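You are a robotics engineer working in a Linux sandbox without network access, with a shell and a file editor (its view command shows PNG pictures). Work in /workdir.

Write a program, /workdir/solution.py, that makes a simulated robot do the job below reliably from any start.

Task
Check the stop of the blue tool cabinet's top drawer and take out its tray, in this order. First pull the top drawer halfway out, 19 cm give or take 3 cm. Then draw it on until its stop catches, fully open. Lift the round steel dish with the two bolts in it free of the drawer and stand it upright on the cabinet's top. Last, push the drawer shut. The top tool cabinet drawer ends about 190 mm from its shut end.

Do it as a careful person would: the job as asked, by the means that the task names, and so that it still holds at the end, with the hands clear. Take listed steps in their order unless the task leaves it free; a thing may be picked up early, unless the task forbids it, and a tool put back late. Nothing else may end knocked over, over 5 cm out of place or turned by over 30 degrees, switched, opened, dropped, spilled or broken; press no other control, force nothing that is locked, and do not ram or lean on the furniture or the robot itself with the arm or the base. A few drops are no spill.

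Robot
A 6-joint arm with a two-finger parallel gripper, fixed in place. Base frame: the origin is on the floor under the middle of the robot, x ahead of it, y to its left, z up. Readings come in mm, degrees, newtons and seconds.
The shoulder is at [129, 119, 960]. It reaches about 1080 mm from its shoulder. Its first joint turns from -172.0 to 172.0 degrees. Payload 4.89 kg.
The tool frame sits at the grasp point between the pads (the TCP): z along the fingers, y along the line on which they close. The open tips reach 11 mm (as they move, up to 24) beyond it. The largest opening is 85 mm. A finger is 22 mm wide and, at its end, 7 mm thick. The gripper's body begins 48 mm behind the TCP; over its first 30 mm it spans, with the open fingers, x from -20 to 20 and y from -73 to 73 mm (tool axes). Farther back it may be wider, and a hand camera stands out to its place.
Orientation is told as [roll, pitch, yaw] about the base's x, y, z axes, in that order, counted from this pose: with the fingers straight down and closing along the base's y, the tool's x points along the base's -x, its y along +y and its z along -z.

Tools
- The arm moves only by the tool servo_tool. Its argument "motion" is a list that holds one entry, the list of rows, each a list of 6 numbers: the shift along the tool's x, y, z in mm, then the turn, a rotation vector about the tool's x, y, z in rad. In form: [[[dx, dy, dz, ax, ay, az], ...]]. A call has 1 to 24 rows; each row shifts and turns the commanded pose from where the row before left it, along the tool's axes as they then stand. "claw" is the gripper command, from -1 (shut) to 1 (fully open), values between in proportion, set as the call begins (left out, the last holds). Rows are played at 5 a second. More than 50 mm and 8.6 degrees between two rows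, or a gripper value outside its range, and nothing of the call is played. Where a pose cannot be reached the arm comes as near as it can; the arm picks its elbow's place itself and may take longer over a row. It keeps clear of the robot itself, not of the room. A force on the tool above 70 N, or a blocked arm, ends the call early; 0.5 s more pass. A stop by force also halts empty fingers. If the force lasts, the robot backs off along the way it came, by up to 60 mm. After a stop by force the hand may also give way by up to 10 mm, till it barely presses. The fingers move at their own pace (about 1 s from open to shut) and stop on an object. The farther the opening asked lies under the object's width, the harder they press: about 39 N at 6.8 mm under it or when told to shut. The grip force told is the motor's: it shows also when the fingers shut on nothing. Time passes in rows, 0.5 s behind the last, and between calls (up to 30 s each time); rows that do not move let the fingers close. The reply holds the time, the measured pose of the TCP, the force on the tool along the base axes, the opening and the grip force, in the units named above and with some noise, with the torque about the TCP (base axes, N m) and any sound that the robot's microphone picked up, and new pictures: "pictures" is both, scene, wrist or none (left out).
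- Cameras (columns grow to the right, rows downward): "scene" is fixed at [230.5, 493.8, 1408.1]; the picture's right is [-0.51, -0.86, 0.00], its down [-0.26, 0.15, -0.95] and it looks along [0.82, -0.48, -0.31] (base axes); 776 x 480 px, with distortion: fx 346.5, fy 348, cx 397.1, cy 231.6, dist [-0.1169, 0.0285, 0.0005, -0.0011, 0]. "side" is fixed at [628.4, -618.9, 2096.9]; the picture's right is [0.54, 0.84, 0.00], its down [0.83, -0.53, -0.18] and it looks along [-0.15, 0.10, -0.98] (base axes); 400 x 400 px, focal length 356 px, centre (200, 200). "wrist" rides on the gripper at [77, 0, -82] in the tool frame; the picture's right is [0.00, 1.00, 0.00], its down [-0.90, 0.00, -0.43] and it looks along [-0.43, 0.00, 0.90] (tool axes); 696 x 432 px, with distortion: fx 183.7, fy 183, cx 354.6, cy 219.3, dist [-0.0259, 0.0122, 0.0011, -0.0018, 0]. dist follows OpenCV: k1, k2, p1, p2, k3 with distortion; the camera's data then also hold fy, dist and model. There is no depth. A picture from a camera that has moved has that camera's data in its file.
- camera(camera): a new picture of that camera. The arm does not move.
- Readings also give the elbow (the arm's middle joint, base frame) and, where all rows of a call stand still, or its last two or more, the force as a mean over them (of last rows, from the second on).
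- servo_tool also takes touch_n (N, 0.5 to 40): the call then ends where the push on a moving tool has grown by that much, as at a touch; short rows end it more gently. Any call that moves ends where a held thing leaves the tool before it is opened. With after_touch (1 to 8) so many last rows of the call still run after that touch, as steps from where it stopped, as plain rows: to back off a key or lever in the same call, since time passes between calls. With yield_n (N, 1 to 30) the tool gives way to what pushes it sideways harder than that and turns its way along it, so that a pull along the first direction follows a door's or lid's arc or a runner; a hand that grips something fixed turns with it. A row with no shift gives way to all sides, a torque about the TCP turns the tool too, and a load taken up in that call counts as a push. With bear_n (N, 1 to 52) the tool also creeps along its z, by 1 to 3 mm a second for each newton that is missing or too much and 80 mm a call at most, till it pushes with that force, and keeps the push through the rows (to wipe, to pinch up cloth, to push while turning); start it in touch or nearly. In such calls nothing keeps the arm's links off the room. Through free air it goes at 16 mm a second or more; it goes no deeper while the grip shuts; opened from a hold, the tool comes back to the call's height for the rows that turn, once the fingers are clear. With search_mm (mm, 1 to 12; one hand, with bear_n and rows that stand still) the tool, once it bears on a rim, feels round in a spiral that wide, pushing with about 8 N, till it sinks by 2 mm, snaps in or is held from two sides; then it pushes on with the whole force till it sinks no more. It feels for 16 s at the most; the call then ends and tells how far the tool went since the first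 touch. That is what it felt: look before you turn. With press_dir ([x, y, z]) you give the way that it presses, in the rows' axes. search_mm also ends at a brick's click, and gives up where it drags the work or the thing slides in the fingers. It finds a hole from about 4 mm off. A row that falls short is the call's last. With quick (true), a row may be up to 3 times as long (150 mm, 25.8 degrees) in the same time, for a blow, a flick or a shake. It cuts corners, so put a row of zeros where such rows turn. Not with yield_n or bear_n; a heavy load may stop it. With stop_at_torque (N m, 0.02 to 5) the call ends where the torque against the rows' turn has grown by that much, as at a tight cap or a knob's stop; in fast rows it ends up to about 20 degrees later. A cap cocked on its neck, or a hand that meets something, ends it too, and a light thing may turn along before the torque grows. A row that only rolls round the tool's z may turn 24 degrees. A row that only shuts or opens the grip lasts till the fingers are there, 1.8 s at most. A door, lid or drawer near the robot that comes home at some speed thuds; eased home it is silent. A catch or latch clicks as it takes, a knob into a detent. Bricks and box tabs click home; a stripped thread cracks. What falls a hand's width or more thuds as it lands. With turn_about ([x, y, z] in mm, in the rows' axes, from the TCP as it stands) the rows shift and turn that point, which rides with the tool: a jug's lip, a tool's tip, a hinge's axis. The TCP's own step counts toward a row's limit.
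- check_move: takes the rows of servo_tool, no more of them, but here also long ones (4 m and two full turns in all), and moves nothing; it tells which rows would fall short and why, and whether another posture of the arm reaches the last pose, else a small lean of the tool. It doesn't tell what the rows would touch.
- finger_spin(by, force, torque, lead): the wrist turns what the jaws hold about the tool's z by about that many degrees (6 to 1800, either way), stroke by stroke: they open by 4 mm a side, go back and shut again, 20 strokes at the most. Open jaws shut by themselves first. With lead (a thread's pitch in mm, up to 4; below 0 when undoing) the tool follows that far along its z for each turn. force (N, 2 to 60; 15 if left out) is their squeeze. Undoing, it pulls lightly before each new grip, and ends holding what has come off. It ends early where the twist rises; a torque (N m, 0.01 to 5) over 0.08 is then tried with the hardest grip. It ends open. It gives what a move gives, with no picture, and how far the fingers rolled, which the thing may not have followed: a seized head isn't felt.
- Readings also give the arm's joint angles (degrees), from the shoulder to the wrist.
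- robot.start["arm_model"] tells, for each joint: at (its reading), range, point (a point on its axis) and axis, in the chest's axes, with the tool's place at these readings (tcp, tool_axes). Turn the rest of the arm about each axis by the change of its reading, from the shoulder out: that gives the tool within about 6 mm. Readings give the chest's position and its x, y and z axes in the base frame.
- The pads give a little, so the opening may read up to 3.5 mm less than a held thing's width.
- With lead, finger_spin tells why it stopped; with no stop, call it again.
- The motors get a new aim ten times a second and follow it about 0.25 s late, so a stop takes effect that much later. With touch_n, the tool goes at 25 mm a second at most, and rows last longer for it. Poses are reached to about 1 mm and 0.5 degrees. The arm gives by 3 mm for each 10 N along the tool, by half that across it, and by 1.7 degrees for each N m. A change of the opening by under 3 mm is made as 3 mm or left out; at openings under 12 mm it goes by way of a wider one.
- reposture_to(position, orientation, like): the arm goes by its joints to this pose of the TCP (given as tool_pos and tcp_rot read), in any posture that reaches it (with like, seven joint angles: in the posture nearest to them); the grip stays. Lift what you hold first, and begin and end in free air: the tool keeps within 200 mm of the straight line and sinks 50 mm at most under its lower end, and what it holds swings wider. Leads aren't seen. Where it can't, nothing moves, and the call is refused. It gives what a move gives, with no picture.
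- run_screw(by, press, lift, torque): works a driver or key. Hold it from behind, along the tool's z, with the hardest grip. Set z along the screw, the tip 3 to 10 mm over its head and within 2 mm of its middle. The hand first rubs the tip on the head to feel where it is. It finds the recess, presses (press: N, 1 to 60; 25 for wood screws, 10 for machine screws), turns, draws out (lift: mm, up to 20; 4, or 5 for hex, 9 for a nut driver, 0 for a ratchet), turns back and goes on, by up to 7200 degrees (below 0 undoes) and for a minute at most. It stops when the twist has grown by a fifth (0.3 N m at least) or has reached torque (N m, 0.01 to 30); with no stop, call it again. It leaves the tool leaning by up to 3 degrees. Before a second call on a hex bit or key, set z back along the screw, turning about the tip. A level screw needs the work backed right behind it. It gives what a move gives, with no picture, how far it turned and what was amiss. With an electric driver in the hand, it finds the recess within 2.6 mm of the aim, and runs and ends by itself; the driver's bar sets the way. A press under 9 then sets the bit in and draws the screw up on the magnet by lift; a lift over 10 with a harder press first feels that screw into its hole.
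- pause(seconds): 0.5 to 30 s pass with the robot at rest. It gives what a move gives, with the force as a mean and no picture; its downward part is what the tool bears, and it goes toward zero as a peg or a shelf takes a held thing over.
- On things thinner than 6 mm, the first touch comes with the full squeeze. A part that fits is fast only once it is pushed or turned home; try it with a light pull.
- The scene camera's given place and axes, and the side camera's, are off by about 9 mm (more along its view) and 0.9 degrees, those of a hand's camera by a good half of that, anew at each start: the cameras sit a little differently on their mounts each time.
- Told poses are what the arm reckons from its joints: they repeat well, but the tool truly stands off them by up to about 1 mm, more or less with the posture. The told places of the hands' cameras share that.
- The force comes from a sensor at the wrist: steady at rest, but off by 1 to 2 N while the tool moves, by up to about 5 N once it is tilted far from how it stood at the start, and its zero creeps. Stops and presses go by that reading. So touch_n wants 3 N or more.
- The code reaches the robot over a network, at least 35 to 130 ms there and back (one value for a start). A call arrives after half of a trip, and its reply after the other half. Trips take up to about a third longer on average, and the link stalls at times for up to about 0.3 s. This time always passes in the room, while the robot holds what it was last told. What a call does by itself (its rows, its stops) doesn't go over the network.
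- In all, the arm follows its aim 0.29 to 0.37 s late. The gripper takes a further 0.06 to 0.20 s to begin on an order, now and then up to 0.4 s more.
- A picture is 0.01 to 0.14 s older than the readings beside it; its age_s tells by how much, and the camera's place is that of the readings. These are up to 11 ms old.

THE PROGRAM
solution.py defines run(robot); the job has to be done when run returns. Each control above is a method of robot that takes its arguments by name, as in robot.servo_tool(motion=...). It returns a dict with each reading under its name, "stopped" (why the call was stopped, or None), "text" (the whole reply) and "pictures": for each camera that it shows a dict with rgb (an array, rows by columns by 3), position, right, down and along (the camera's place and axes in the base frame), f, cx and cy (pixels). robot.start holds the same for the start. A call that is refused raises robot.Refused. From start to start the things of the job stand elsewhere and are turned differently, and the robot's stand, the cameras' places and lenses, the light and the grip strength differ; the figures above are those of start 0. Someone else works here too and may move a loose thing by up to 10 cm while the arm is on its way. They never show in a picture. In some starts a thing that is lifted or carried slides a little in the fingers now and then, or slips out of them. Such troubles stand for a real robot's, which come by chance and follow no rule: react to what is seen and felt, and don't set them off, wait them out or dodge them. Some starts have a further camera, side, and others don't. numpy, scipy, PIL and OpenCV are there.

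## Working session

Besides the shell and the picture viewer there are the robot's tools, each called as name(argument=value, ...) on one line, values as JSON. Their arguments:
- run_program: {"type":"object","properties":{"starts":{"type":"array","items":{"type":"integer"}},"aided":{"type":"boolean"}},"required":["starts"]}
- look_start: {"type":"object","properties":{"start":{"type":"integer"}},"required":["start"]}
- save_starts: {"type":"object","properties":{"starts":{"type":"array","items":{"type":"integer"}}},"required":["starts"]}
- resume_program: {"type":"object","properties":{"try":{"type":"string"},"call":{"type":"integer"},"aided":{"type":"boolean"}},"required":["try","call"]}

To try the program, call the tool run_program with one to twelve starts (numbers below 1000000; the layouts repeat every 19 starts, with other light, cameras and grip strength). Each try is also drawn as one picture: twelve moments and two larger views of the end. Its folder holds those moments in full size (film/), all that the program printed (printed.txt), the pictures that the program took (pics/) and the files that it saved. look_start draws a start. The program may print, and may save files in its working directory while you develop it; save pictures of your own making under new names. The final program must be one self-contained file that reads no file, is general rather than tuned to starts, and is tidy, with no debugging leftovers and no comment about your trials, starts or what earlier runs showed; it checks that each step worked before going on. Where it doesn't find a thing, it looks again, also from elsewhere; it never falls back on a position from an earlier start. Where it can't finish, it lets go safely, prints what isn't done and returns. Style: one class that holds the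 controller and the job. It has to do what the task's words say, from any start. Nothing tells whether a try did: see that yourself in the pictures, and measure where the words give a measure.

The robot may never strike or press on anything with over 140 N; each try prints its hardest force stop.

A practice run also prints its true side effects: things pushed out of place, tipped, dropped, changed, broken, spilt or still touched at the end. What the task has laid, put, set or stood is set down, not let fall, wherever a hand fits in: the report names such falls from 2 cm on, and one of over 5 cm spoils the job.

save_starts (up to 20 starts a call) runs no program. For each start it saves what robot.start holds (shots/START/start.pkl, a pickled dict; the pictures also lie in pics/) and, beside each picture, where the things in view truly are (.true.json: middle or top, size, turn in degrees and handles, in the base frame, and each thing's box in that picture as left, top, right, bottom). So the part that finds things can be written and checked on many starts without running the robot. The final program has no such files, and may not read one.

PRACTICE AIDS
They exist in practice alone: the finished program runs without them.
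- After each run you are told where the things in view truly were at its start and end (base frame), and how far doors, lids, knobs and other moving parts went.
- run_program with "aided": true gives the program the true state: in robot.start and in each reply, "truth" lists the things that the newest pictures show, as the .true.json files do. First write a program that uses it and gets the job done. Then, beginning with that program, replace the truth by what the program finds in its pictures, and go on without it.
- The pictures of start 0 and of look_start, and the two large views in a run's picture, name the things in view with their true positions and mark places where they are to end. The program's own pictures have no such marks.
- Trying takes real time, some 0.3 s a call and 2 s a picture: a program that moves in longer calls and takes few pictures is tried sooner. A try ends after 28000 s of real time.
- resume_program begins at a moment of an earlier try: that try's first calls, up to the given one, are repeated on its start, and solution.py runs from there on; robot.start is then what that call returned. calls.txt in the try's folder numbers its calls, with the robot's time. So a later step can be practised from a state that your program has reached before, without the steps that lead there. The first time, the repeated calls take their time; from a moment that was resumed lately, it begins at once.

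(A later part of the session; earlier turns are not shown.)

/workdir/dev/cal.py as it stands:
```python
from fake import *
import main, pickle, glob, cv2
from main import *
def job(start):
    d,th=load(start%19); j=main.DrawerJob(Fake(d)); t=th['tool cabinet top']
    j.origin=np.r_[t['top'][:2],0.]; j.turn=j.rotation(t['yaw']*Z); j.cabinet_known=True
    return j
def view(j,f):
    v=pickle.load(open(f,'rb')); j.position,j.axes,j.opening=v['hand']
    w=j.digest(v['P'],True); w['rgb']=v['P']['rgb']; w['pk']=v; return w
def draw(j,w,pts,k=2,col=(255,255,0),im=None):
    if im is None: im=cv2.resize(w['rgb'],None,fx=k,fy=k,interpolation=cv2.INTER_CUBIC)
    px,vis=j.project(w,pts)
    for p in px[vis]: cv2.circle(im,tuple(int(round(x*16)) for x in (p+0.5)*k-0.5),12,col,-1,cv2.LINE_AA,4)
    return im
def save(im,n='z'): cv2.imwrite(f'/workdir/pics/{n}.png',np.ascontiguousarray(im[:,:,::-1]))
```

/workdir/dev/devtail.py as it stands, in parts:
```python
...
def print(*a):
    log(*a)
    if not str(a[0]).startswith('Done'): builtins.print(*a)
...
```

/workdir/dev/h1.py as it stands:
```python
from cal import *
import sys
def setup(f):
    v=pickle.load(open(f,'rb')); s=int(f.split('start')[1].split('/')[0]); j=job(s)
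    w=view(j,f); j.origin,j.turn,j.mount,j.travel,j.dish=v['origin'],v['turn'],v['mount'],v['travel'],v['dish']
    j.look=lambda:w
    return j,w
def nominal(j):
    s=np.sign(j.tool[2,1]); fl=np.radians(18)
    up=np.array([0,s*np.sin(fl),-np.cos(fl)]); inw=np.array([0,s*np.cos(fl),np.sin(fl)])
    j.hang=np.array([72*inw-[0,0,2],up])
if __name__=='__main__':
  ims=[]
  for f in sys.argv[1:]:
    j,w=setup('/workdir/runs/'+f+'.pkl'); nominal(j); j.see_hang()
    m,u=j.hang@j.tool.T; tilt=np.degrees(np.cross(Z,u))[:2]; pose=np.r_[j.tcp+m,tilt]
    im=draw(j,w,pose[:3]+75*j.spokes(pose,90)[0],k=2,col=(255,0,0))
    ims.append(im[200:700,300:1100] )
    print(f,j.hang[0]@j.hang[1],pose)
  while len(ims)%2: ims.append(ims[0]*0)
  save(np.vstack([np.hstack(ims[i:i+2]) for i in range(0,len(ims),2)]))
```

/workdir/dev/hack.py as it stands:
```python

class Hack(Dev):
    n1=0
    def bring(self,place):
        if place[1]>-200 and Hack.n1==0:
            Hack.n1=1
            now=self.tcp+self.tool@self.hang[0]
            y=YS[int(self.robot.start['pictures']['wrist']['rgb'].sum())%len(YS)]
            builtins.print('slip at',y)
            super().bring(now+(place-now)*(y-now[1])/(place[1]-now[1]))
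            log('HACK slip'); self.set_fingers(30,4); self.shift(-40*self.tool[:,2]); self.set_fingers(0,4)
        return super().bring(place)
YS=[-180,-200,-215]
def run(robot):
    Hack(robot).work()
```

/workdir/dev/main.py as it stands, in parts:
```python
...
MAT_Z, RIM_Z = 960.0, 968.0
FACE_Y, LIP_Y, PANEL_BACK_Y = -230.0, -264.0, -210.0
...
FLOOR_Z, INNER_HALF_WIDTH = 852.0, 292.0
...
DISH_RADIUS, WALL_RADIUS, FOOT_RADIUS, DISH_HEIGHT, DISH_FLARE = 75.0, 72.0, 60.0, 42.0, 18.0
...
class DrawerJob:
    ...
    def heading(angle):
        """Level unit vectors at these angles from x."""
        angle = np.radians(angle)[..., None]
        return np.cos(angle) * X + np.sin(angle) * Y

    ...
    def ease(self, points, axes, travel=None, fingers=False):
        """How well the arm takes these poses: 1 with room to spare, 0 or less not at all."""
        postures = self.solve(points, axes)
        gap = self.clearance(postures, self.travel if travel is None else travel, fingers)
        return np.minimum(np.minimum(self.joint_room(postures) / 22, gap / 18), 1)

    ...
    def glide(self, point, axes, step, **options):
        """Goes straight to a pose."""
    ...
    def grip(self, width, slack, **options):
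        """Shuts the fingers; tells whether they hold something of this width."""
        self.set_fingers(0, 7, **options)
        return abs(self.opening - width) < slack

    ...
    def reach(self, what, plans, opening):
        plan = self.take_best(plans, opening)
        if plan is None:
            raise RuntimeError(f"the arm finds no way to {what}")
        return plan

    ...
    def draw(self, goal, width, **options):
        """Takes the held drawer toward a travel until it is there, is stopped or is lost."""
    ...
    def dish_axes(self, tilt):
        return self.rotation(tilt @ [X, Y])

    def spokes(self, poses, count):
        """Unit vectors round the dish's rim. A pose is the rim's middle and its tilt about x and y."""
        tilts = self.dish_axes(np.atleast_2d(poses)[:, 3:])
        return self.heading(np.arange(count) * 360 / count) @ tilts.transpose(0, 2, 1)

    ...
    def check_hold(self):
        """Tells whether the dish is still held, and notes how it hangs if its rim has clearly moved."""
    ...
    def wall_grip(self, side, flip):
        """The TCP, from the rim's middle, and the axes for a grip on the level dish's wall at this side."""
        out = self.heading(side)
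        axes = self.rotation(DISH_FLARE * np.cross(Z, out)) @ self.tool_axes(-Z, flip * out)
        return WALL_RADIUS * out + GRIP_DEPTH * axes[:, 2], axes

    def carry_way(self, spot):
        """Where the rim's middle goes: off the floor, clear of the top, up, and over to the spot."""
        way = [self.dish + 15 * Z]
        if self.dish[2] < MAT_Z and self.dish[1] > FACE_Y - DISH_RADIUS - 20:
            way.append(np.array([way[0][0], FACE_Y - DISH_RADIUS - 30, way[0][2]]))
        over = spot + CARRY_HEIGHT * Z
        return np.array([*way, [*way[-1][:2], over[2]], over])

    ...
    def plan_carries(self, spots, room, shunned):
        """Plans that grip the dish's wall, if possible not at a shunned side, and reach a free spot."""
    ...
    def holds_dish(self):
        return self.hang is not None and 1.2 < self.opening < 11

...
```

```bash
cd /workdir/dev; (cat main.py devtail.py hack.py) > ../solution.py; awk 'length>112{print FILENAME": "FNR": "length}' main.py; python -m pyflakes main.py 2>&1 | head; sed -n '/finding the dish/,$p' main.py | sed -n '1,12p;38,250p'
```

```text
python3.13: No module named pyflakes
    # ---------------------------------------------------------------- finding the dish

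    def dish_axes(self, tilt):
        return self.rotation(tilt @ [X, Y])

    def spokes(self, poses, count):
        """Unit vectors round the dish's rim. A pose is the rim's middle and its tilt about x and y."""
        tilts = self.dish_axes(np.atleast_2d(poses)[:, 3:])
        return self.heading(np.arange(count) * 360 / count) @ tilts.transpose(0, 2, 1)

    def in_the_open(self, view, points):
        """Whether the cabinet's top leaves each of these points in sight."""
            return pose, 0.0
        for reach, softness in ((6, 2.0), (2.5, 0.8)):
            out = self.spokes(pose, 90)[0, shown]
            match = self.match_border(view, "light", (rim(pose), np.cross(Z, out), -out), reach)
            if match[0].sum() < 25:
                return pose, 0.0
            pose = least_squares(cost, pose).x
            share = np.sum(abs(self.border_misses(view, rim(pose), match)) < 1.2) / max(match[3], 45)
        return pose, share

    def see_dish(self, view):
        """The pose of the dish that stands, level or askew, in the drawer or on the top; or None."""
        edge = DISH_RADIUS - 15
        places = [(MAT_Z, HALF_WIDTH - edge, -HALF_DEPTH, HALF_DEPTH - edge),
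                  (FLOOR_Z, INNER_HALF_WIDTH - edge, PANEL_BACK_Y - self.travel + edge, FACE_Y + 30)]
        shifts, tilts = range(-28, 29, 4), range(-15, 16, 3)
        propped = np.array([[x, y, FOOT_RADIUS * np.radians(np.hypot(a, b)), a, b]
                            for x, y, a, b in itertools.product(shifts, shifts, tilts, tilts)])
        level, askew = [], []
        for floor, half, front, back in places:
            poses = np.array([[x, y, floor + DISH_HEIGHT, 0, 0]
                              for x in np.arange(-half, half, 4) for y in np.arange(front, back, 4)])
            rough = self.search_dish(view, poses)
            level.append(self.fit_dish(view, rough, (20, 20, 0.8, 0.6, 0.6)))
            askew.append(self.fit_dish(view, self.search_dish(view, rough + propped), (20, 20, 2, 2, 2)))
        level, askew = (max(fits, key=lambda fit: fit[1]) for fits in (level, askew))
        if askew[1] > max(level[1] + 0.1, 0.85):
            return askew[0]
        return level[0] if level[1] > 0.65 else None

    def find_dish(self, near):
        """Looks for the dish near a place, then all over the drawer and the top; returns its pose."""
        inside = np.array([0, FACE_Y - self.travel / 2, FLOOR_Z])
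        for target, roll in ((near, 0), (inside, 90), (MAT_Z * Z, 90), (inside + 150 * Y, 0),
                             (inside, -90), (MAT_Z * Z, -90)):
            pose = self.see_dish(self.look_at(target, (260, 340, 420), roll))
            if pose is not None:
                self.dish, self.tilt = pose[:3], pose[3:]
                return pose
        raise RuntimeError("the dish is not to be seen standing in the drawer or on the top")

    def check_hold(self):
        """Tells whether the dish is still held, and notes how it hangs if its rim has clearly moved."""
        self.set_fingers(0, 2)
        if not self.holds_dish():
            return False
        middle, upward = self.hang @ self.tool.T
        outward = self.unit(middle * [-1, -1, 0])
        poses = []
        for slide, sag, swing in itertools.product(range(-4, 23, 2), range(-4, 41, 2), range(-28, 29, 4)):
            tilt = swing * outward - sag * np.cross(Z, outward)
            wall = self.tcp + (slide - GRIP_DEPTH) * self.tool[:, 2]
            poses.append(np.r_[wall - self.rotation(tilt) @ outward * WALL_RADIUS, tilt[:2]])
        view = self.look()
        _, as_before = self.fit_dish(view, np.r_[self.tcp + middle, np.degrees(np.cross(Z, upward))[:2]], 0.1)
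        pose, share = self.fit_dish(view, self.search_dish(view, np.array(poses)), 3)
        if share > max(as_before + 0.15, 0.7):
            self.hang = np.array([pose[:3] - self.tcp, self.dish_axes(pose[3:]) @ Z]) @ self.tool
        return True

    def map_top(self, view):
        """A function that tells how far places on the top are from anything but bare mat and the dish."""
        cell = 4.0
        xs, ys = (np.arange(-half, half + 1, cell) for half in (HALF_WIDTH, HALF_DEPTH))
        light, blue, visible = self.top_view(view, xs, ys, MAT_Z + 6)
        usual = np.median(light[visible]) if visible.any() else 0
        light = np.where(visible, light, usual)
        mat = np.minimum(cv2.medianBlur(np.clip(light, 0, 255).astype(np.uint8), 21), 1.5 * usual)
        bare = visible & (light < 1.35 * mat + 16) & (blue < 0.35 * light + 8)
        if self.dish[2] > MAT_Z:
            eye = self.to_cabinet(self.camera_pose(view)[0])
            behind = eye + (self.dish - eye) * (eye[2] - MAT_Z) / (eye[2] - self.dish[2])
            for x, y, _ in (self.dish, behind):
                bare |= np.hypot(xs - x, ys[:, None] - y) < DISH_RADIUS + 16
        free = np.pad(bare[2:-2, 2:-2], 2).astype(np.uint8)
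        room = cv2.distanceTransform(free, cv2.DIST_L2, cv2.DIST_MASK_PRECISE) * cell
        return lambda places: self.pick(room, (places[None, :, :2] - [xs[0], ys[0]]) / cell)[0]

    # ---------------------------------------------------------------- moving the dish

    def wall_grip(self, side, flip):
        """The TCP, from the rim's middle, and the axes for a grip on the level dish's wall at this side."""
        out = self.heading(side)
        axes = self.rotation(DISH_FLARE * np.cross(Z, out)) @ self.tool_axes(-Z, flip * out)
        return WALL_RADIUS * out + GRIP_DEPTH * axes[:, 2], axes

    def carry_way(self, spot):
        """Where the rim's middle goes: off the floor, clear of the top, up, and over to the spot."""
        way = [self.dish + 15 * Z]
        if self.dish[2] < MAT_Z and self.dish[1] > FACE_Y - DISH_RADIUS - 20:
            way.append(np.array([way[0][0], FACE_Y - DISH_RADIUS - 30, way[0][2]]))
        over = spot + CARRY_HEIGHT * Z
        return np.array([*way, [*way[-1][:2], over[2]], over])

    def free_spots(self):
        """Places on the top with room for the dish, and a function that tells the room at a place."""
        spots = np.array([[x, y, MAT_Z + DISH_HEIGHT]
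                          for x in range(-240, 241, 10) for y in range(-140, 141, 10)])
        for distances, roll in (((300, 380, 460), 0), ((420, 500), 90), ((420, 500), -90)):
            room = self.map_top(self.look_at(MAT_Z * Z - 80 * Y, distances, roll))
            roomy = room(spots) > DISH_RADIUS + 8
            if roomy.sum() > 5:
                return spots[roomy], room
        raise RuntimeError("there is no room for the dish on the top")

    def plan_carries(self, spots, room, shunned):
        """Plans that grip the dish's wall, if possible not at a shunned side, and reach a free spot."""
        distances = np.linalg.norm(spots - self.dish, axis=1)
        merits = np.minimum(room(spots) - DISH_RADIUS, 30) / 40 - abs(distances - 100) / 600
        lean, plans = self.dish_axes(self.tilt), []
        for side, flip in itertools.product(range(0, 360, 15), (1, -1)):
            offset, axes = self.wall_grip(side, flip)
            back = -70 * axes[:, 2]
            x, y, z = self.dish + (DISH_RADIUS + 36) * self.heading(side)
            if z < MAT_Z and not (abs(x) < INNER_HALF_WIDTH and PANEL_BACK_Y - self.travel < y < FACE_Y):
                continue
            at, above = self.dish + lean @ offset, self.dish + lean @ (offset + back)
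            taking = min(self.ease([above, at], lean @ axes).min(),
                         self.ease(self.carry_way(spots[0])[:-1] + offset, axes).min())
            if taking <= 0:
                continue
            placing = np.min([self.ease(spots + offset + lift, axes) for lift in (0, back)], axis=0)
            placing[room(spots + offset) < 18] = -9
            best = np.argmax(placing + merits)
            merit = merits[best] - sum(abs((side - other + 180) % 360 - 180) < 25 for other in shunned)
            plans.append((min(taking, placing[best]), merit, above, lean @ axes,
                          side, lean @ offset, spots[best]))
        return plans

    def holds_dish(self):
        return self.hang is not None and 1.2 < self.opening < 11

    def bring(self, place):
        """Takes the held dish, level, to a place; tells whether it is there with nothing in its way."""
        for _ in range(3):
            if not self.holds_dish():
                break
            axes = Rotation.align_vectors([Z], [self.tool @ self.hang[1]])[0].as_matrix() @ self.tool
            self.glide(place - axes @ self.hang[0], axes, 8, touch_n=12)
            blocked = self.touched
            if not self.check_hold() or blocked:
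                break
            middle, upward = self.hang @ self.tool.T
            if np.linalg.norm(self.tcp + middle - place) < 6 and upward[2] > np.cos(np.radians(5)):
                return True
        return False

    def lower(self, depth):
        """Lowers the held dish until something bears it; returns the height of its rim."""
        self.shift(-depth * Z, 2, touch_n=4)
        self.check_hold()
        return (self.tcp + self.tool @ self.hang[0])[2]

    def carry(self, spot):
        """Sets the held dish on the spot; takes it back if it slides far or finds something in its way."""
        way, passed = self.carry_way(spot), []
        for place in way:
            if not self.bring(place):
                break
            passed.append(place)
            if len(passed) < len(way) and self.hang[0] @ self.hang[1] < -12:
                break
        else:
            if self.lower(CARRY_HEIGHT + 15) < spot[2] + 8:
                return
        for place in reversed(passed):
            self.bring(place)
        if self.holds_dish():
            self.lower(40)

    def move_dish(self, shunned):
        """One attempt to take the dish to a free spot on the top."""
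        plans = self.plan_carries(*self.free_spots(), shunned)
        _, axes, side, offset, spot = self.reach("the dish", plans, 26)
        pose = self.see_dish(self.look())
        if pose is None or np.linalg.norm(pose[:3] - self.dish) > 15 or abs(pose[3:] - self.tilt).max() > 6:
            return
        self.dish = pose[:3]
        self.glide(self.dish + offset, axes, 4, touch_n=5)
        if np.linalg.norm(self.tcp - self.dish - offset) < 5 and self.grip(5, 3.8):
            self.hang = np.array([-offset, self.dish_axes(self.tilt) @ Z]) @ axes
            self.carry(spot)
            x, y, _ = self.tcp + self.tool @ self.hang[0]
            self.dish, self.hang = np.array([x, y, (MAT_Z if y > FACE_Y else FLOOR_Z) + DISH_HEIGHT]), None
        else:
            shunned.append(side)
        self.set_fingers(26)
        self.shift(-70 * self.tool[:, 2])

    def stand_dish_on_top(self):
        shunned = []
        self.find_dish(np.array([0, FACE_Y - self.travel / 2, FLOOR_Z]))
        for _ in range(8):
            self.move_dish(shunned)
            x, y, z, *tilt = self.find_dish(self.dish)
            on_mat = abs(x) < HALF_WIDTH - DISH_RADIUS and abs(y) < HALF_DEPTH - DISH_RADIUS
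            if on_mat and abs(z - MAT_Z - DISH_HEIGHT) < 4 and np.hypot(*tilt) < 3:
                return
        raise RuntimeError("the dish could not be set down on the top")

    # ---------------------------------------------------------------- the job

    def let_go(self):
        """Sets down whatever is held, opens the fingers and draws the hand back."""
        if self.holds_dish():
            self.lower(200)
        self.set_fingers(min(self.opening + 22, MAX_OPENING))
        self.shift(-50 * self.tool[:, 2], touch_n=10)

    def work(self):
        steps = [("find the cabinet", self.find_cabinet),
                 ("pull the drawer halfway out", self.open_halfway),
                 ("draw the drawer to its stop", self.open_fully),
```

run_program(starts=[112])

```text
start 112: the program ran to its end; ended at 131 s after 55 calls; force stops 0; side effects: none; picture: runs/019_start112/film.png
truly, at the start (base frame, mm): top tool cabinet drawer middle [199.0, 1004.0, 872.0], slid to 0.0 (shut 0.0, open 375.0); tool cabinet top top [129.0, 1073.0, 960.0], turned 45.0 degrees
truly, at the end (base frame, mm): top tool cabinet drawer middle [464.0, 738.0, 872.0], slid to 375.0 (shut 0.0, open 375.0); steel parts dish middle [309.0, 946.0, 991.0], turned -130.0 degrees; tool cabinet top top [129.0, 1073.0, 960.0], turned 45.0 degrees; bolt middle [156.0, 919.0, 969.0], turned -34.0 degrees; bolt middle [71.0, 948.0, 969.0], turned -115.0 degrees; bolt middle [287.0, 965.0, 985.0], turned -134.0 degrees; bolt middle [281.0, 979.0, 981.0], turned -129.0 degrees; folded cleaning cloth middle [-81.0, 965.0, 970.0], turned -135.0 degrees
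truly, parts that move: top tool cabinet drawer slides from 0 (shut) to 375 (open) mm: 0 at the start, 0 to 375 on the way, 375 at the end; second tool cabinet drawer slides from 0 (shut) to 375 (open) mm: 0 at the start, 0 to 0 on the way, 0 at the end; third tool cabinet drawer slides from 0 (shut) to 375 (open) mm: 0 at the start, 0 to 0 on the way, 0 at the end; fourth tool cabinet drawer slides from 0 (shut) to 375 (open) mm: 0 at the start, 0 to 0 on the way, 0 at the end
slip at -215
Not done: stand the dish on the top, push the drawer shut (the arm finds no way to the dish).
```

```bash
cd /workdir/dev; python - <<'EOF'
s=open('main.py').read()
def rep(a,b):
    global s
    assert s.count(a)==1,(a,s.count(a)); s=s.replace(a,b)
old=s[s.index("    def plan_carries(self"):s.index('    def holds_dish(self):')]
rep(old,'''    def plan_carries(self, spots, room, shunned):
        """Plans that grip the dish's wall, if possible not at a shunned side, and reach a free spot.

        The hand meets a tilted dish halfway; the shutting fingers do the rest.
        """
        distances = np.linalg.norm(spots - self.dish, axis=1)
        merits = np.minimum(room(spots) - DISH_RADIUS, 30) / 40 - abs(distances - 100) / 600
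        plans = []
        for side, flip in itertools.product(range(0, 360, 15), (1, -1)):
            x, y, z = self.dish + (DISH_RADIUS + 36) * self.heading(side)
            if z < MAT_Z and not (abs(x) < INNER_HALF_WIDTH and PANEL_BACK_Y - self.travel < y < FACE_Y):
                continue
            offset, level = self.wall_grip(side, flip)
            wall, axes = self.dish_axes(self.tilt) @ offset, self.dish_axes(self.tilt / 2) @ level
            above = self.dish + wall - 70 * axes[:, 2]
            taking = min(self.ease([above, self.dish + wall], axes).min(),
                         self.ease(self.carry_way(spots[0])[:-1] + offset, level).min())
            if taking <= 0:
                continue
            placing = np.min([self.ease(spots + offset - back * level[:, 2], level) for back in (0, 70)], 0)
            placing[room(spots + offset) < 18] = -9
            best = np.argmax(placing + merits)
            merit = merits[best] - sum(abs((side - other + 180) % 360 - 180) < 25 for other in shunned)
            hang = np.array([-offset, Z]) @ level
            plans.append((min(taking, placing[best]), merit, above, axes, side, wall, hang, spots[best]))
        return plans

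''')
rep('_, axes, side, offset, spot = self.reach("the dish", plans, 26)','_, axes, side, wall, hang, spot = self.reach("the dish", plans, 26)')
rep('''        self.glide(self.dish + offset, axes, 4, touch_n=5)
        if np.linalg.norm(self.tcp - self.dish - offset) < 5 and self.grip(5, 3.8):
            self.hang = np.array([-offset, self.dish_axes(self.tilt) @ Z]) @ axes
''','''        self.glide(self.dish + wall, axes, 4, touch_n=5)
        if np.linalg.norm(self.tcp - self.dish - wall) < 5 and self.grip(5, 3.8):
            self.hang = hang
''')
open('main.py','w').write(s)
EOF
(cat main.py devtail.py hack.py) > ../solution.py
```

```text
(no output)
```

run_program(starts=[112,110,111])

```text
start 112: the program ran to its end; ended at 198 s after 82 calls; force stops 0; side effects: none; picture: runs/020_start112/film.png
truly, at the start (base frame, mm): top tool cabinet drawer middle [199.0, 1004.0, 872.0], slid to 0.0 (shut 0.0, open 375.0); tool cabinet top top [129.0, 1073.0, 960.0], turned 45.0 degrees
truly, at the end (base frame, mm): top tool cabinet drawer middle [199.0, 1004.0, 872.0], slid to -0.0 (shut 0.0, open 375.0); steel parts dish middle [228.0, 988.0, 981.0], turned -133.0 degrees; tool cabinet top top [129.0, 1073.0, 960.0], turned 45.0 degrees; bolt middle [156.0, 919.0, 969.0], turned -34.0 degrees; bolt middle [205.0, 1014.0, 983.0], turned -152.0 degrees; bolt middle [194.0, 1024.0, 983.0], turned -141.0 degrees; bolt middle [71.0, 948.0, 969.0], turned -115.0 degrees; folded cleaning cloth middle [-81.0, 965.0, 970.0], turned -135.0 degrees; second tool cabinet drawer middle [199.0, 1004.0, 779.0], slid to 0.0 (shut 0.0, open 375.0)
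truly, parts that move: top tool cabinet drawer slides from 0 (shut) to 375 (open) mm: 0 at the start, 0 to 375 on the way, -0 at the end; second tool cabinet drawer slides from 0 (shut) to 375 (open) mm: 0 at the start, 0 to 0 on the way, 0 at the end; third tool cabinet drawer slides from 0 (shut) to 375 (open) mm: 0 at the start, 0 to 0 on the way, 0 at the end; fourth tool cabinet drawer slides from 0 (shut) to 375 (open) mm: 0 at the start, 0 to 0 on the way, 0 at the end
slip at -215

start 110: the program ran to its end; ended at 201 s after 88 calls; force stops 0; side effects: none; picture: runs/020_start110/film.png
truly, at the start (base frame, mm): top tool cabinet drawer middle [92.0, 968.0, 872.0], slid to 0.0 (shut 0.0, open 375.0); tool cabinet top top [23.0, 1038.0, 960.0], turned 45.0 degrees
truly, at the end (base frame, mm): top tool cabinet drawer middle [92.0, 968.0, 872.0], slid to -0.0 (shut 0.0, open 375.0); steel parts dish middle [115.0, 974.0, 981.0], turned -134.0 degrees; tool cabinet top top [23.0, 1038.0, 960.0], turned 45.0 degrees; bolt middle [50.0, 884.0, 969.0], turned -34.0 degrees; bolt middle [120.0, 970.0, 983.0], turned -120.0 degrees; bolt middle [95.0, 992.0, 983.0], turned -132.0 degrees; bolt middle [-35.0, 912.0, 969.0], turned -115.0 degrees; folded cleaning cloth middle [-187.0, 930.0, 970.0], turned -135.0 degrees; second tool cabinet drawer middle [92.0, 968.0, 779.0], slid to 0.0 (shut 0.0, open 375.0)
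truly, parts that move: top tool cabinet drawer slides from 0 (shut) to 375 (open) mm: 0 at the start, 0 to 375 on the way, -0 at the end; second tool cabinet drawer slides from 0 (shut) to 375 (open) mm: 0 at the start, 0 to 0 on the way, 0 at the end; third tool cabinet drawer slides from 0 (shut) to 375 (open) mm: 0 at the start, 0 to 0 on the way, 0 at the end; fourth tool cabinet drawer slides from 0 (shut) to 375 (open) mm: 0 at the start, 0 to 0 on the way, 0 at the end
slip at -215

start 111: the program ran to its end; ended at 344 s after 154 calls; force stops 0; side effects: none; picture: runs/020_start111/film.png
truly, at the start (base frame, mm): top tool cabinet drawer middle [800.0, 619.0, 872.0], slid to 0.0 (shut 0.0, open 375.0); tool cabinet top top [800.0, 718.0, 960.0], turned 0.0 degrees
truly, at the end (base frame, mm): top tool cabinet drawer middle [800.0, 619.0, 872.0], slid to -0.0 (shut 0.0, open 375.0); steel parts dish middle [820.0, 626.0, 981.0], turned 180.0 degrees; tool cabinet top top [800.0, 718.0, 960.0], turned 0.0 degrees; bolt middle [710.0, 590.0, 969.0], turned -79.0 degrees; bolt middle [808.0, 663.0, 983.0], turned 171.0 degrees; bolt middle [670.0, 670.0, 969.0], turned -160.0 degrees; bolt middle [832.0, 675.0, 983.0], turned 162.0 degrees; folded cleaning cloth middle [575.0, 790.0, 970.0], turned 180.0 degrees; second tool cabinet drawer middle [800.0, 619.0, 779.0], slid to 0.0 (shut 0.0, open 375.0)
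truly, parts that move: top tool cabinet drawer slides from 0 (shut) to 375 (open) mm: 0 at the start, 0 to 375 on the way, -0 at the end; second tool cabinet drawer slides from 0 (shut) to 375 (open) mm: 0 at the start, 0 to 0 on the way, 0 at the end; third tool cabinet drawer slides from 0 (shut) to 375 (open) mm: 0 at the start, 0 to 0 on the way, 0 at the end; fourth tool cabinet drawer slides from 0 (shut) to 375 (open) mm: 0 at the start, 0 to 0 on the way, 0 at the end
slip at -200
```

```bash
cd /workdir/runs; sed -n '/HACK slip$/,$p' 020_start111/log.txt | grep -v "fit_dish\|^  look\| n2  p" | cut -c1-105,125-190 | sed 's/{.touch_n.: /T/' | head -100
```

```text
HACK slip
   t179 n4  p [ -53.6 -221.6 1032.9] F [-0.8  0.1 -1.4] w 29.9 0.0 q [ 28  40  58 118  94 102] 
   t181 n5  p [ -67.  -224.7 1070.4] F [-1.5 -0.1 -0.8] w 29.9 0.0 q [ 28  37  58 114  94 102] 
   t182 n4  p [ -66.8 -224.7 1070.5] F [-1.1  0.  -1. ] w 0.0 32.6 q [ 28  38  57 114  94 102] 
 bring -> False  (0.0s)
 bring -> False  (0.0s)
 bring -> False  (0.0s)
   t185 n5  p [ -66.8 -224.7 1070.5] F [-1.3  0.2 -0.9] w 26.1 0.0 q [ 28  38  57 114  94 102] 
   t187 n8  p [ -90.1 -231.7 1137. ] F [-1.5 -0.2 -1.5] w 26.1 0.1 q [ 28  34  54 107  94 102] 
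   t191 n16  p [ -71.3 -254.9 1245.7] F [-1.2  1.2 -1.5] w 85.3 0.1 q [ 24  37  32  89  86 -10] 
   t195 n3  p [-114.1 -178.4 1219.1] F [-1.3  0.8 -0.6] w 85.3 0.1 q [ 30  30  52 111  85 -10] 
   t199 n10  p [ -75.3 -215.9 1077.8] F [-1.  -0.3 -0.3] w 26.4 0.0 q [ 30  40  50 105  98 -77] 
 reach -> [ -75.5 -216.5 1077.4] 195 [-68.9 -18.5   1.2] [  20. -100. 1002.] [ 29.8  -0.1 -95.4] the dish (0.0s)
   t206 n18 T5} p [ -55.2 -216.  1012. ] F [-0.2  0.2 -0.5] w 26.4 0.2 q [ 29  44  54 113  98 
   t208 n7  p [ -55.3 -215.6 1011.8] F [-1.8  2.3 -0.7] w 4.1 37.6 q [ 29  44  54 113  98 -78] 
   t210 n3 T12} p [ -56.5 -217.5 1024.6] F [-1.   0.5 -4.7] w 4.1 37.6 q [ 28  41  57 116  94 
 check_hold -> depth 1.9 [  0.  -68.5  20.2] [ -0.  -30.9 -95.1]  (0.6s)
 bring -> True  (0.6s)
   t213 n2 T12} p [ -55.3 -215.9 1033.6] F [-1.1  0.5 -5.1] w 4.1 37.4 q [ 28  42  55 114  94 
 check_hold -> depth 1.9 [  0.  -68.5  20.2] [ -0.  -30.9 -95.1]  (0.5s)
 bring -> True  (0.5s)
   t221 n13 T12} p [ -49.  -118.3 1034.8] F [-1.1  0.  -5. ] w 4.1 37.2 q [ 34  55  30 102  96
 check_hold -> depth 1.9 [  0.  -68.5  20.2] [ -0.  -30.9 -95.1]  (0.6s)
 bring -> True  (0.6s)
   t226 n25 T4} p [ -49.  -118.6 1008.9] F [-0.8  0.1 -3.8] w 4.1 37.3 q [ 34  55  34 106  96 ow 16: the force on the tool changed by as much as was asked; the 
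 check_hold -> depth 1.9 [  0.  -68.5  20.2] [ -0.  -30.9 -95.1]  (0.5s)
   t230 n4 T12} p [ -49.2 -118.5 1032.9] F [-1.7  0.4 -5.3] w 4.1 37.9 q [ 34  55  30 102  96 
 check_hold -> depth 1.9 [  0.  -68.5  20.2] [ -0.  -30.9 -95.1]  (0.4s)
 bring -> True  (0.5s)
   t236 n13 T12} p [ -55.9 -217.  1033.4] F [-1.3  0.2 -4.7] w 2.9 36.6 q [ 28  41  55 114  94
 check_hold -> depth 1.6 [  2.6 -67.1  23.8] [ -7.2 -35.7 -93.1]  (0.5s)
   t240 n3 T12} p [ -55.9 -214.3 1034.5] F [-1.6  0.2 -5.4] w 2.9 36.5 q [ 27  39  60 121  90 
 check_hold -> depth -2.4 [  4.6 -68.2  26.8] [ -5.6 -33.8 -93.9]  (0.5s)
 bring -> True  (1.0s)
   t242 n1 T12} p [ -58.3 -212.8 1028.4] F [-0.9  0.5 -4.6] w 2.9 36.8 q [ 28  40  60 120  91 
 check_hold -> depth -2.4 [  4.6 -68.2  26.8] [ -5.6 -33.8 -93.9]  (0.4s)
 bring -> True  (0.4s)
   t247 n21 T4} p [ -58.4 -212.8 1013.8] F [-0.9  1.2 -3.1] w 2.9 36.2 q [ 28  40  61 122  91 ow 10: the force on the tool changed by as much as was asked; the 
 check_hold -> depth -2.4 [  4.6 -68.2  26.8] [ -5.6 -33.8 -93.9]  (0.5s)
   t252 n5  p [ -59.2 -212.7 1013. ] F [-1.   0.5 -1.5] w 26.1 0.1 q [ 28  40  61 121  91 -77] 
   t254 n7  p [ -80.9 -222.5 1079.3] F [-1.2  0.8 -1. ] w 26.1 0.2 q [ 28  35  60 115  91 -77] 
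   t257 n11  p [ -95.3 -271.1 1227.1] F [-1.5  0.8 -1.6] w 85.3 0.1 q [ 23  24  61 114  85 -10] 
   t261 n3  p [-114.6 -178.  1219.6] F [-1.4  0.3 -1.3] w 85.3 0.0 q [ 30  30  52 112  84 -10] 
   t265 n12  p [ -67.9 -233.2 1079.3] F [-1.2 -0.2 -1.1] w 26.4 0.0 q [ 27  38  53 108  93 -94] 
 reach -> [ -68.4 -233.8 1079.3] 210 [-61.8 -35.6   3.3] [  20.  -90. 1002.] [ 26.9   8.2 -96. ] the dish (0.0s)
   t272 n18 T5} p [ -51.2 -228.8 1013.4] F [-1.3  0.2 -1.2] w 26.1 0.1 q [ 27  42  57 115  92 
   t275 n7  p [ -51.1 -228.6 1013.9] F [0.2 2.1 0.3] w 5.2 38.9 q [ 27  42  57 114  92 -94] 
   t276 n3 T12} p [ -50.1 -228.7 1023. ] F [-1.6  0.4 -5.7] w 5.2 39.4 q [ 26  40  58 117  89 
 check_hold -> depth -2.1 [  2.2 -68.9  26.4] [ -6.4 -33.1 -94.1]  (0.5s)
   t279 n3 T12} p [ -52.9 -229.1 1027.4] F [-1.1  0.4 -5.2] w 5.2 38.9 q [ 24  39  61 119  84 
 check_hold -> depth -2.1 [  2.2 -68.9  26.4] [ -6.4 -33.1 -94.1]  (0.5s)
 bring -> True  (1.0s)
   t282 n2 T12} p [ -53.8 -227.9 1038.2] F [ 0.1  0.8 -5. ] w 5.2 39.1 q [ 25  39  60 118  85 
 check_hold -> depth -2.1 [  2.2 -68.9  26.4] [ -6.4 -33.1 -94.1]  (0.5s)
 bring -> True  (0.5s)
   t290 n13 T12} p [ -43.7 -125.9 1038.9] F [-1.1  0.8 -4.9] w 5.2 39.0 q [ 31  52  37 108  87
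 check_hold -> depth -2.1 [  2.2 -68.9  26.4] [ -6.4 -33.1 -94.1]  (0.5s)
 bring -> True  (0.5s)
   t297 n25 T4} p [ -43.3 -125.  1002.9] F [-1.1  0.7 -3. ] w 5.2 38.6 q [ 31  52  42 113  87 ow 22: the force on the tool changed by as much as was asked; the 
 check_hold -> depth -2.1 [  2.2 -68.9  26.4] [ -6.4 -33.1 -94.1]  (0.5s)
   t301 n5  p [ -43.2 -125.  1003. ] F [-0.9  0.1 -1.3] w 26.1 0.1 q [ 31  52  41 112  86 -88] 
   t304 n8  p [ -61.6 -140.1 1068.4] F [-1.   0.3 -1.8] w 26.1 0.1 q [ 31  47  41 107  86 -88] 
   t308 n12  p [ -79.5 -172.2 1227.8] F [-1.9  0.6 -1.9] w 85.3 0.0 q [ 29  36  41 107  85  -9] 
Done: stand the dish on the top.
   t314 n16  p [  -0.3 -682.8  991.3] F [-0.6  0.5 -1.5] w 0.0 33.3 q [ -17   36   66   93   61 -110] 
 reach -> [   0.  -682.5  990.3] [   0.  -285.5  930.3] [  0.   50.  -86.6] the drawer's pull best [(1.0,
   t318 n13 T8} p [   0.  -682.8  930.2] F [-0.5  0.1 -0.7] w 0.0 33.4 q [ -17   39   71  100 
   t334 n48 T30} p [  -0.1 -307.6  930.5] F [-1.7 -3.6 -1.1] w 0.0 30.9 q [ 12  47  61 114  61
   t338 n21 T12} p [   0.2 -283.   931.6] F [-1.4 -0.4 -1.8] w 0.0 32.9 q [ 13  48  58 114  61k', 'stopped in row 17: the force on the tool changed by as much a
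   t339 n3  p [  -0.1 -307.5  930.8] F [-0.9  1.5 -0.9] w 0.0 33.5 q [ 11  47  61 114  60 -76] 
   t341 n4  p [   0.3 -307.6  991. ] F [-0.4  1.4 -1.3] w 0.0 33.1 q [ 11  45  56 107  61 -76] 
   t344 n9  p [ -74.9 -278.9 1171.9] F [-1.5  0.5 -0.9] w 85.3 0.1 q [ 22  30  54 104  87 -10] 
 read_drawer -> -2.0  (0.0s)
Done: push the drawer shut.
```

```bash
cd /workdir/runs; sed -n '/reach.*the dish/,/HACK slip$/p' 020_start111/log.txt | grep -v " n2  p" | cut -c1-100,125-180 | sed 's/{.touch_n.: /T/' | head -64; sed -n '/HACK slip$/,$p' 020_start111/log.txt | grep "fit_dish\|^  look" | sed -n 13,34p | cut -c1-80
```

```text
 reach -> [ -89.9 -491.2  959.2] 195 [-68.9 -18.5  -2. ] [  30. -110. 1002.] [ 29.9   8.  -95.1] the (0.0s)
  look v10 w 26.1 
 fit_dish -> [-280.  -229.5 1002.     0.     0. ] 0.00  (0.0s)
 fit_dish -> [-308.  -257.5 1024.2  -15.   -15. ] 0.00  (0.0s)
 fit_dish -> [  -0.5 -466.9  894.4   -0.1   -0.2] 0.97  (0.0s)
 fit_dish -> [  -0.8 -467.   894.8   -0.1   -0.1] 0.97  (0.0s)
   t87 n18 T5} p [ -69.9 -486.2  891.4] F [-1.4  0.  -1.3] w 26.1 0.2 q [  7  30  97 145 
   t90 n7  p [ -69.1 -486.6  891.7] F [ 1.2 -0.6  0.1] w 3.2 36.3 q [  7  30  97 145  88  83] 
   t92 n2 T12} p [ -71.2 -484.8  906.6] F [-1.   0.7 -4.3] w 2.9 36.0 q [  7  29  96 143 
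  look v11 w 2.9 
 fit_dish -> [  -2.  -466.7  908.2   -0.     0.4] 0.00  (0.0s)
 fit_dish -> [  -1.9 -463.5  906.8   -0.8    2. ] 1.00  (0.0s)
 check_hold -> depth 2.7 [ 3.1 68.8 22. ] [  0.6  33.9 -94.1]  (0.5s)
 bring -> True  (0.5s)
   t99 n16 T12} p [ -68.3 -487.5 1033.8] F [-0.7  0.6 -4.9] w 2.9 36.1 q [  7  20  89 129
  look v12 w 2.9 
 fit_dish -> [   0.7 -466.  1036.1   -0.1    0.1] 0.00  (0.0s)
 fit_dish -> [   6.5 -464.5 1023.1   -0.2   -1.5] 0.81  (0.0s)
 check_hold -> depth -12.4 [ 3.  70.1 36.2] [  1.6  31.4 -94.9]  (0.5s)
   t102 n3 T12} p [ -75.6 -490.4 1047.9] F [-0.8  0.3 -4.4] w 2.9 35.8 q [  6  19  88 125
  look v13 w 2.9 
 fit_dish -> [  -1.1 -467.3 1035.4    0.1    0.1] 0.80  (0.0s)
 fit_dish -> [  -0.5 -467.  1034.     0.9   -0.3] 0.79  (0.1s)
 check_hold -> depth -12.4 [ 3.  70.1 36.2] [  1.6  31.4 -94.9]  (0.6s)
 bring -> True  (1.1s)
   t105 n1 T12} p [ -74.5 -490.3 1048.5] F [-0.9  0.5 -4.7] w 2.9 36.0 q [  6  20  87 125
  look v14 w 2.9 
 fit_dish -> [  -0.1 -467.4 1036.1    0.1    0.1] 0.80  (0.0s)
 fit_dish -> [   1.7 -467.  1032.9    1.6   -0.6] 0.73  (0.1s)
 check_hold -> depth -12.4 [ 3.  70.1 36.2] [  1.6  31.4 -94.9]  (0.5s)
 bring -> True  (0.6s)
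   t113 n16 T12} p [ -74.5 -489.9  922.4] F [-1.7 -0.1 -4.5] w 2.9 36.5 q [  7  27  97 14
  look v15 w 2.9 
 fit_dish -> [   0.1 -467.1  910.6   -0.3   -0.4] 0.78  (0.0s)
 fit_dish -> [  -3.4 -468.4  916.1   -2.7    0.5] 1.00  (0.0s)
 check_hold -> depth -4.9 [ 2.6 68.2 29.9] [  5.4  33.8 -94. ]  (0.5s)
   t116 n2 T12} p [ -72.2 -488.5  914. ] F [-0.3  0.5 -4.2] w 2.9 36.6 q [  6  27  98 145
  look v16 w 2.9 
 fit_dish -> [  -0.9 -466.5  908.8   -0.    -0. ] 1.00  (0.0s)
 fit_dish -> [  -0.5 -466.3  909.    -0.1    0. ] 1.00  (0.0s)
 check_hold -> depth -4.9 [ 2.6 68.2 29.9] [  5.4  33.8 -94. ]  (0.5s)
 bring -> True  (1.1s)
   t121 n21 T4} p [ -71.7 -488.   897.8] F [-0.9 -0.2 -3. ] w 2.9 36.2 q [  6  29  99 147ow 11: the force on the tool changed by as much as was a
  look v17 w 2.9 
 fit_dish -> [  -0.3 -466.2  893.3   -0.    -0.3] 0.98  (0.0s)
 fit_dish -> [  -0.3 -466.3  893.8   -0.1   -0.4] 1.00  (0.0s)
 check_hold -> depth -4.9 [ 2.6 68.2 29.9] [  5.4  33.8 -94. ]  (0.5s)
   t125 n5  p [ -71.7 -488.   897.8] F [-0.8  0.  -1.5] w 26.1 0.1 q [  6  29  99 147  84  82] 
   t127 n8  p [ -93.5 -497.9  963.5] F [-1.1  0.7 -1.3] w 26.1 0.0 q [  5  21 100 140  84  82] 
   t131 n14  p [ -42.8 -481.3 1149.8] F [ 0.1 -0.2 -0.8] w 85.3 0.2 q [  7  27  59  95  88 -11] 
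  look v18 w 85.3 
 fit_dish -> [-104.  -169.5 1002.     0.     0. ] 0.00  (0.0s)
 fit_dish -> [-132.  -177.5 1024.2  -15.   -15. ] 0.00  (0.0s)
 fit_dish -> [  -1.5 -467.   894.5    0.3   -0.2] 0.98  (0.0s)
 fit_dish -> [  -2.1 -467.   896.7   -0.8    0.5] 0.99  (0.0s)
   t137 n9  p [-112.3 -178.  1219.7] F [-1.2  0.1 -1.4] w 85.3 0.1 q [ 30  31  51 111  84 -10] 
  look v19 w 85.3 
   t143 n17  p [ -92.  -489.9  958.9] F [-1.3  0.  -1.2] w 26.4 0.1 q [  7  22  98 138  87  82] 
 reach -> [ -91.4 -491.2  958.7] 195 [-68.9 -18.5  -2.3] [  20. -110. 1002.] [ 30.    8.3 -95. ] the (0.0s)
  look v20 w 26.4 
 fit_dish -> [-280.  -229.5 1002.     0.     0. ] 0.00  (0.0s)
 fit_dish -> [-308.  -257.5 1024.2  -15.   -15. ] 0.00  (0.0s)
 fit_dish -> [  -1.6 -466.4  894.4   -0.2   -0.3] 1.00  (0.0s)
 fit_dish -> [  -1.7 -466.4  894.7   -0.2   -0.1] 1.00  (0.0s)
 fit_dish -> [  12.5 -199.2 1026.9   -0.1   -0.2] 0.00  (0.0s)
 fit_dish -> [  17.3 -201.6 1016.4   -4.3    0.2] 0.66  (0.1s)
  look v28 w 4.1 
 fit_dish -> [  13.8 -197.8 1035.6    0.3    0.2] 0.00  (0.0s)
 fit_dish -> [  15.3 -200.1 1027.7   -5.     1.3] 0.62  (0.1s)
  look v29 w 4.1 
 fit_dish -> [  19.9 -100.1 1036.4   -0.1    0.2] 0.00  (0.0s)
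 fit_dish -> [  23.5 -101.1 1025.4   -4.9    0. ] 0.64  (0.1s)
  look v30 w 4.1 
 fit_dish -> [  20.2  -99.  1011.2   -0.1   -0.2] 0.00  (0.0s)
 fit_dish -> [  23.3 -100.9 1002.    -4.     0. ] 0.62  (0.1s)
  look v31 w 4.1 
 fit_dish -> [  19.8  -99.7 1035.1   -0.2   -0.1] 0.00  (0.0s)
 fit_dish -> [  17.2 -103.1 1031.3   -5.9    2.5] 0.69  (0.1s)
  look v32 w 2.9 
 fit_dish -> [  13.  -198.3 1035.4    0.1    0.3] 0.00  (0.0s)
 fit_dish -> [  13.4 -200.8 1031.6   -4.7    2.1] 0.79  (0.0s)
  look v33 w 2.9 
 fit_dish -> [  13.3 -198.2 1036.5   -0.1   -0. ] 0.81  (0.0s)
 fit_dish -> [  15.8 -199.4 1034.1    1.2   -0.9] 1.00  (0.0s)
  look v34 w 2.9 
 fit_dish -> [  13.3 -197.9 1026.2    0.    -0.2] 1.00  (0.0s)
```

```bash
cd /workdir/dev; cat > h4.py <<'EOF'
from h1 import *
ims=[]
for f in sys.argv[1:]:
    j,w=setup('/workdir/runs/'+f+'.pkl'); nominal(j); j.set_fingers=lambda *a:None
    fits=[]; f0=j.fit_dish
    def ff(*a):
        x=f0(*a); fits.append((a[1],)+x); return x
    j.fit_dish=ff; j.check_hold(); r,pose,sh=fits[-1]
    im=draw(j,w,pose[:3]+75*j.spokes(pose,90)[0],k=2,col=(255,0,0))
    im=draw(j,w,r[:3]+75*j.spokes(r,90)[0],k=2,col=(0,255,0),im=im)
    x0=400 if j.hang[0][1]>0 else 200
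    ims.append(im[200:700,x0:x0+800]); print(f,r.round(1),pose.round(1),sh)
while len(ims)%2: ims.append(ims[0]*0)
save(np.vstack([np.hstack(ims[i:i+2]) for i in range(0,len(ims),2)]))
EOF
python h4.py 020_start111/v12 020_start111/v16 020_start111/v29 020_start111/v33
```

```text
020_start111/v12 [ 6.400e+00 -4.678e+02  1.021e+03  4.400e+00 -9.000e-01] [   6.3 -464.6 1023.1    0.    -1.3] 0.8148148148148148
020_start111/v16 [ 7.000e-01 -4.688e+02  9.067e+02  5.000e-01 -1.900e+00] [-1.300e+00 -4.666e+02  9.098e+02 -0.000e+00  3.000e-01] 1.0
020_start111/v29 [ 2.4100e+01 -9.9000e+01  1.0233e+03 -3.9000e+00 -1.0000e+00] [  23.5 -101.1 1025.4   -4.9    0. ] 0.6415094339622641
020_start111/v33 [  12.9 -196.  1036.9   -0.     0. ] [ 1.0400e+01 -1.9880e+02  1.0377e+03 -7.0000e-01 -1.0000e-01] 0.7884615384615384
```

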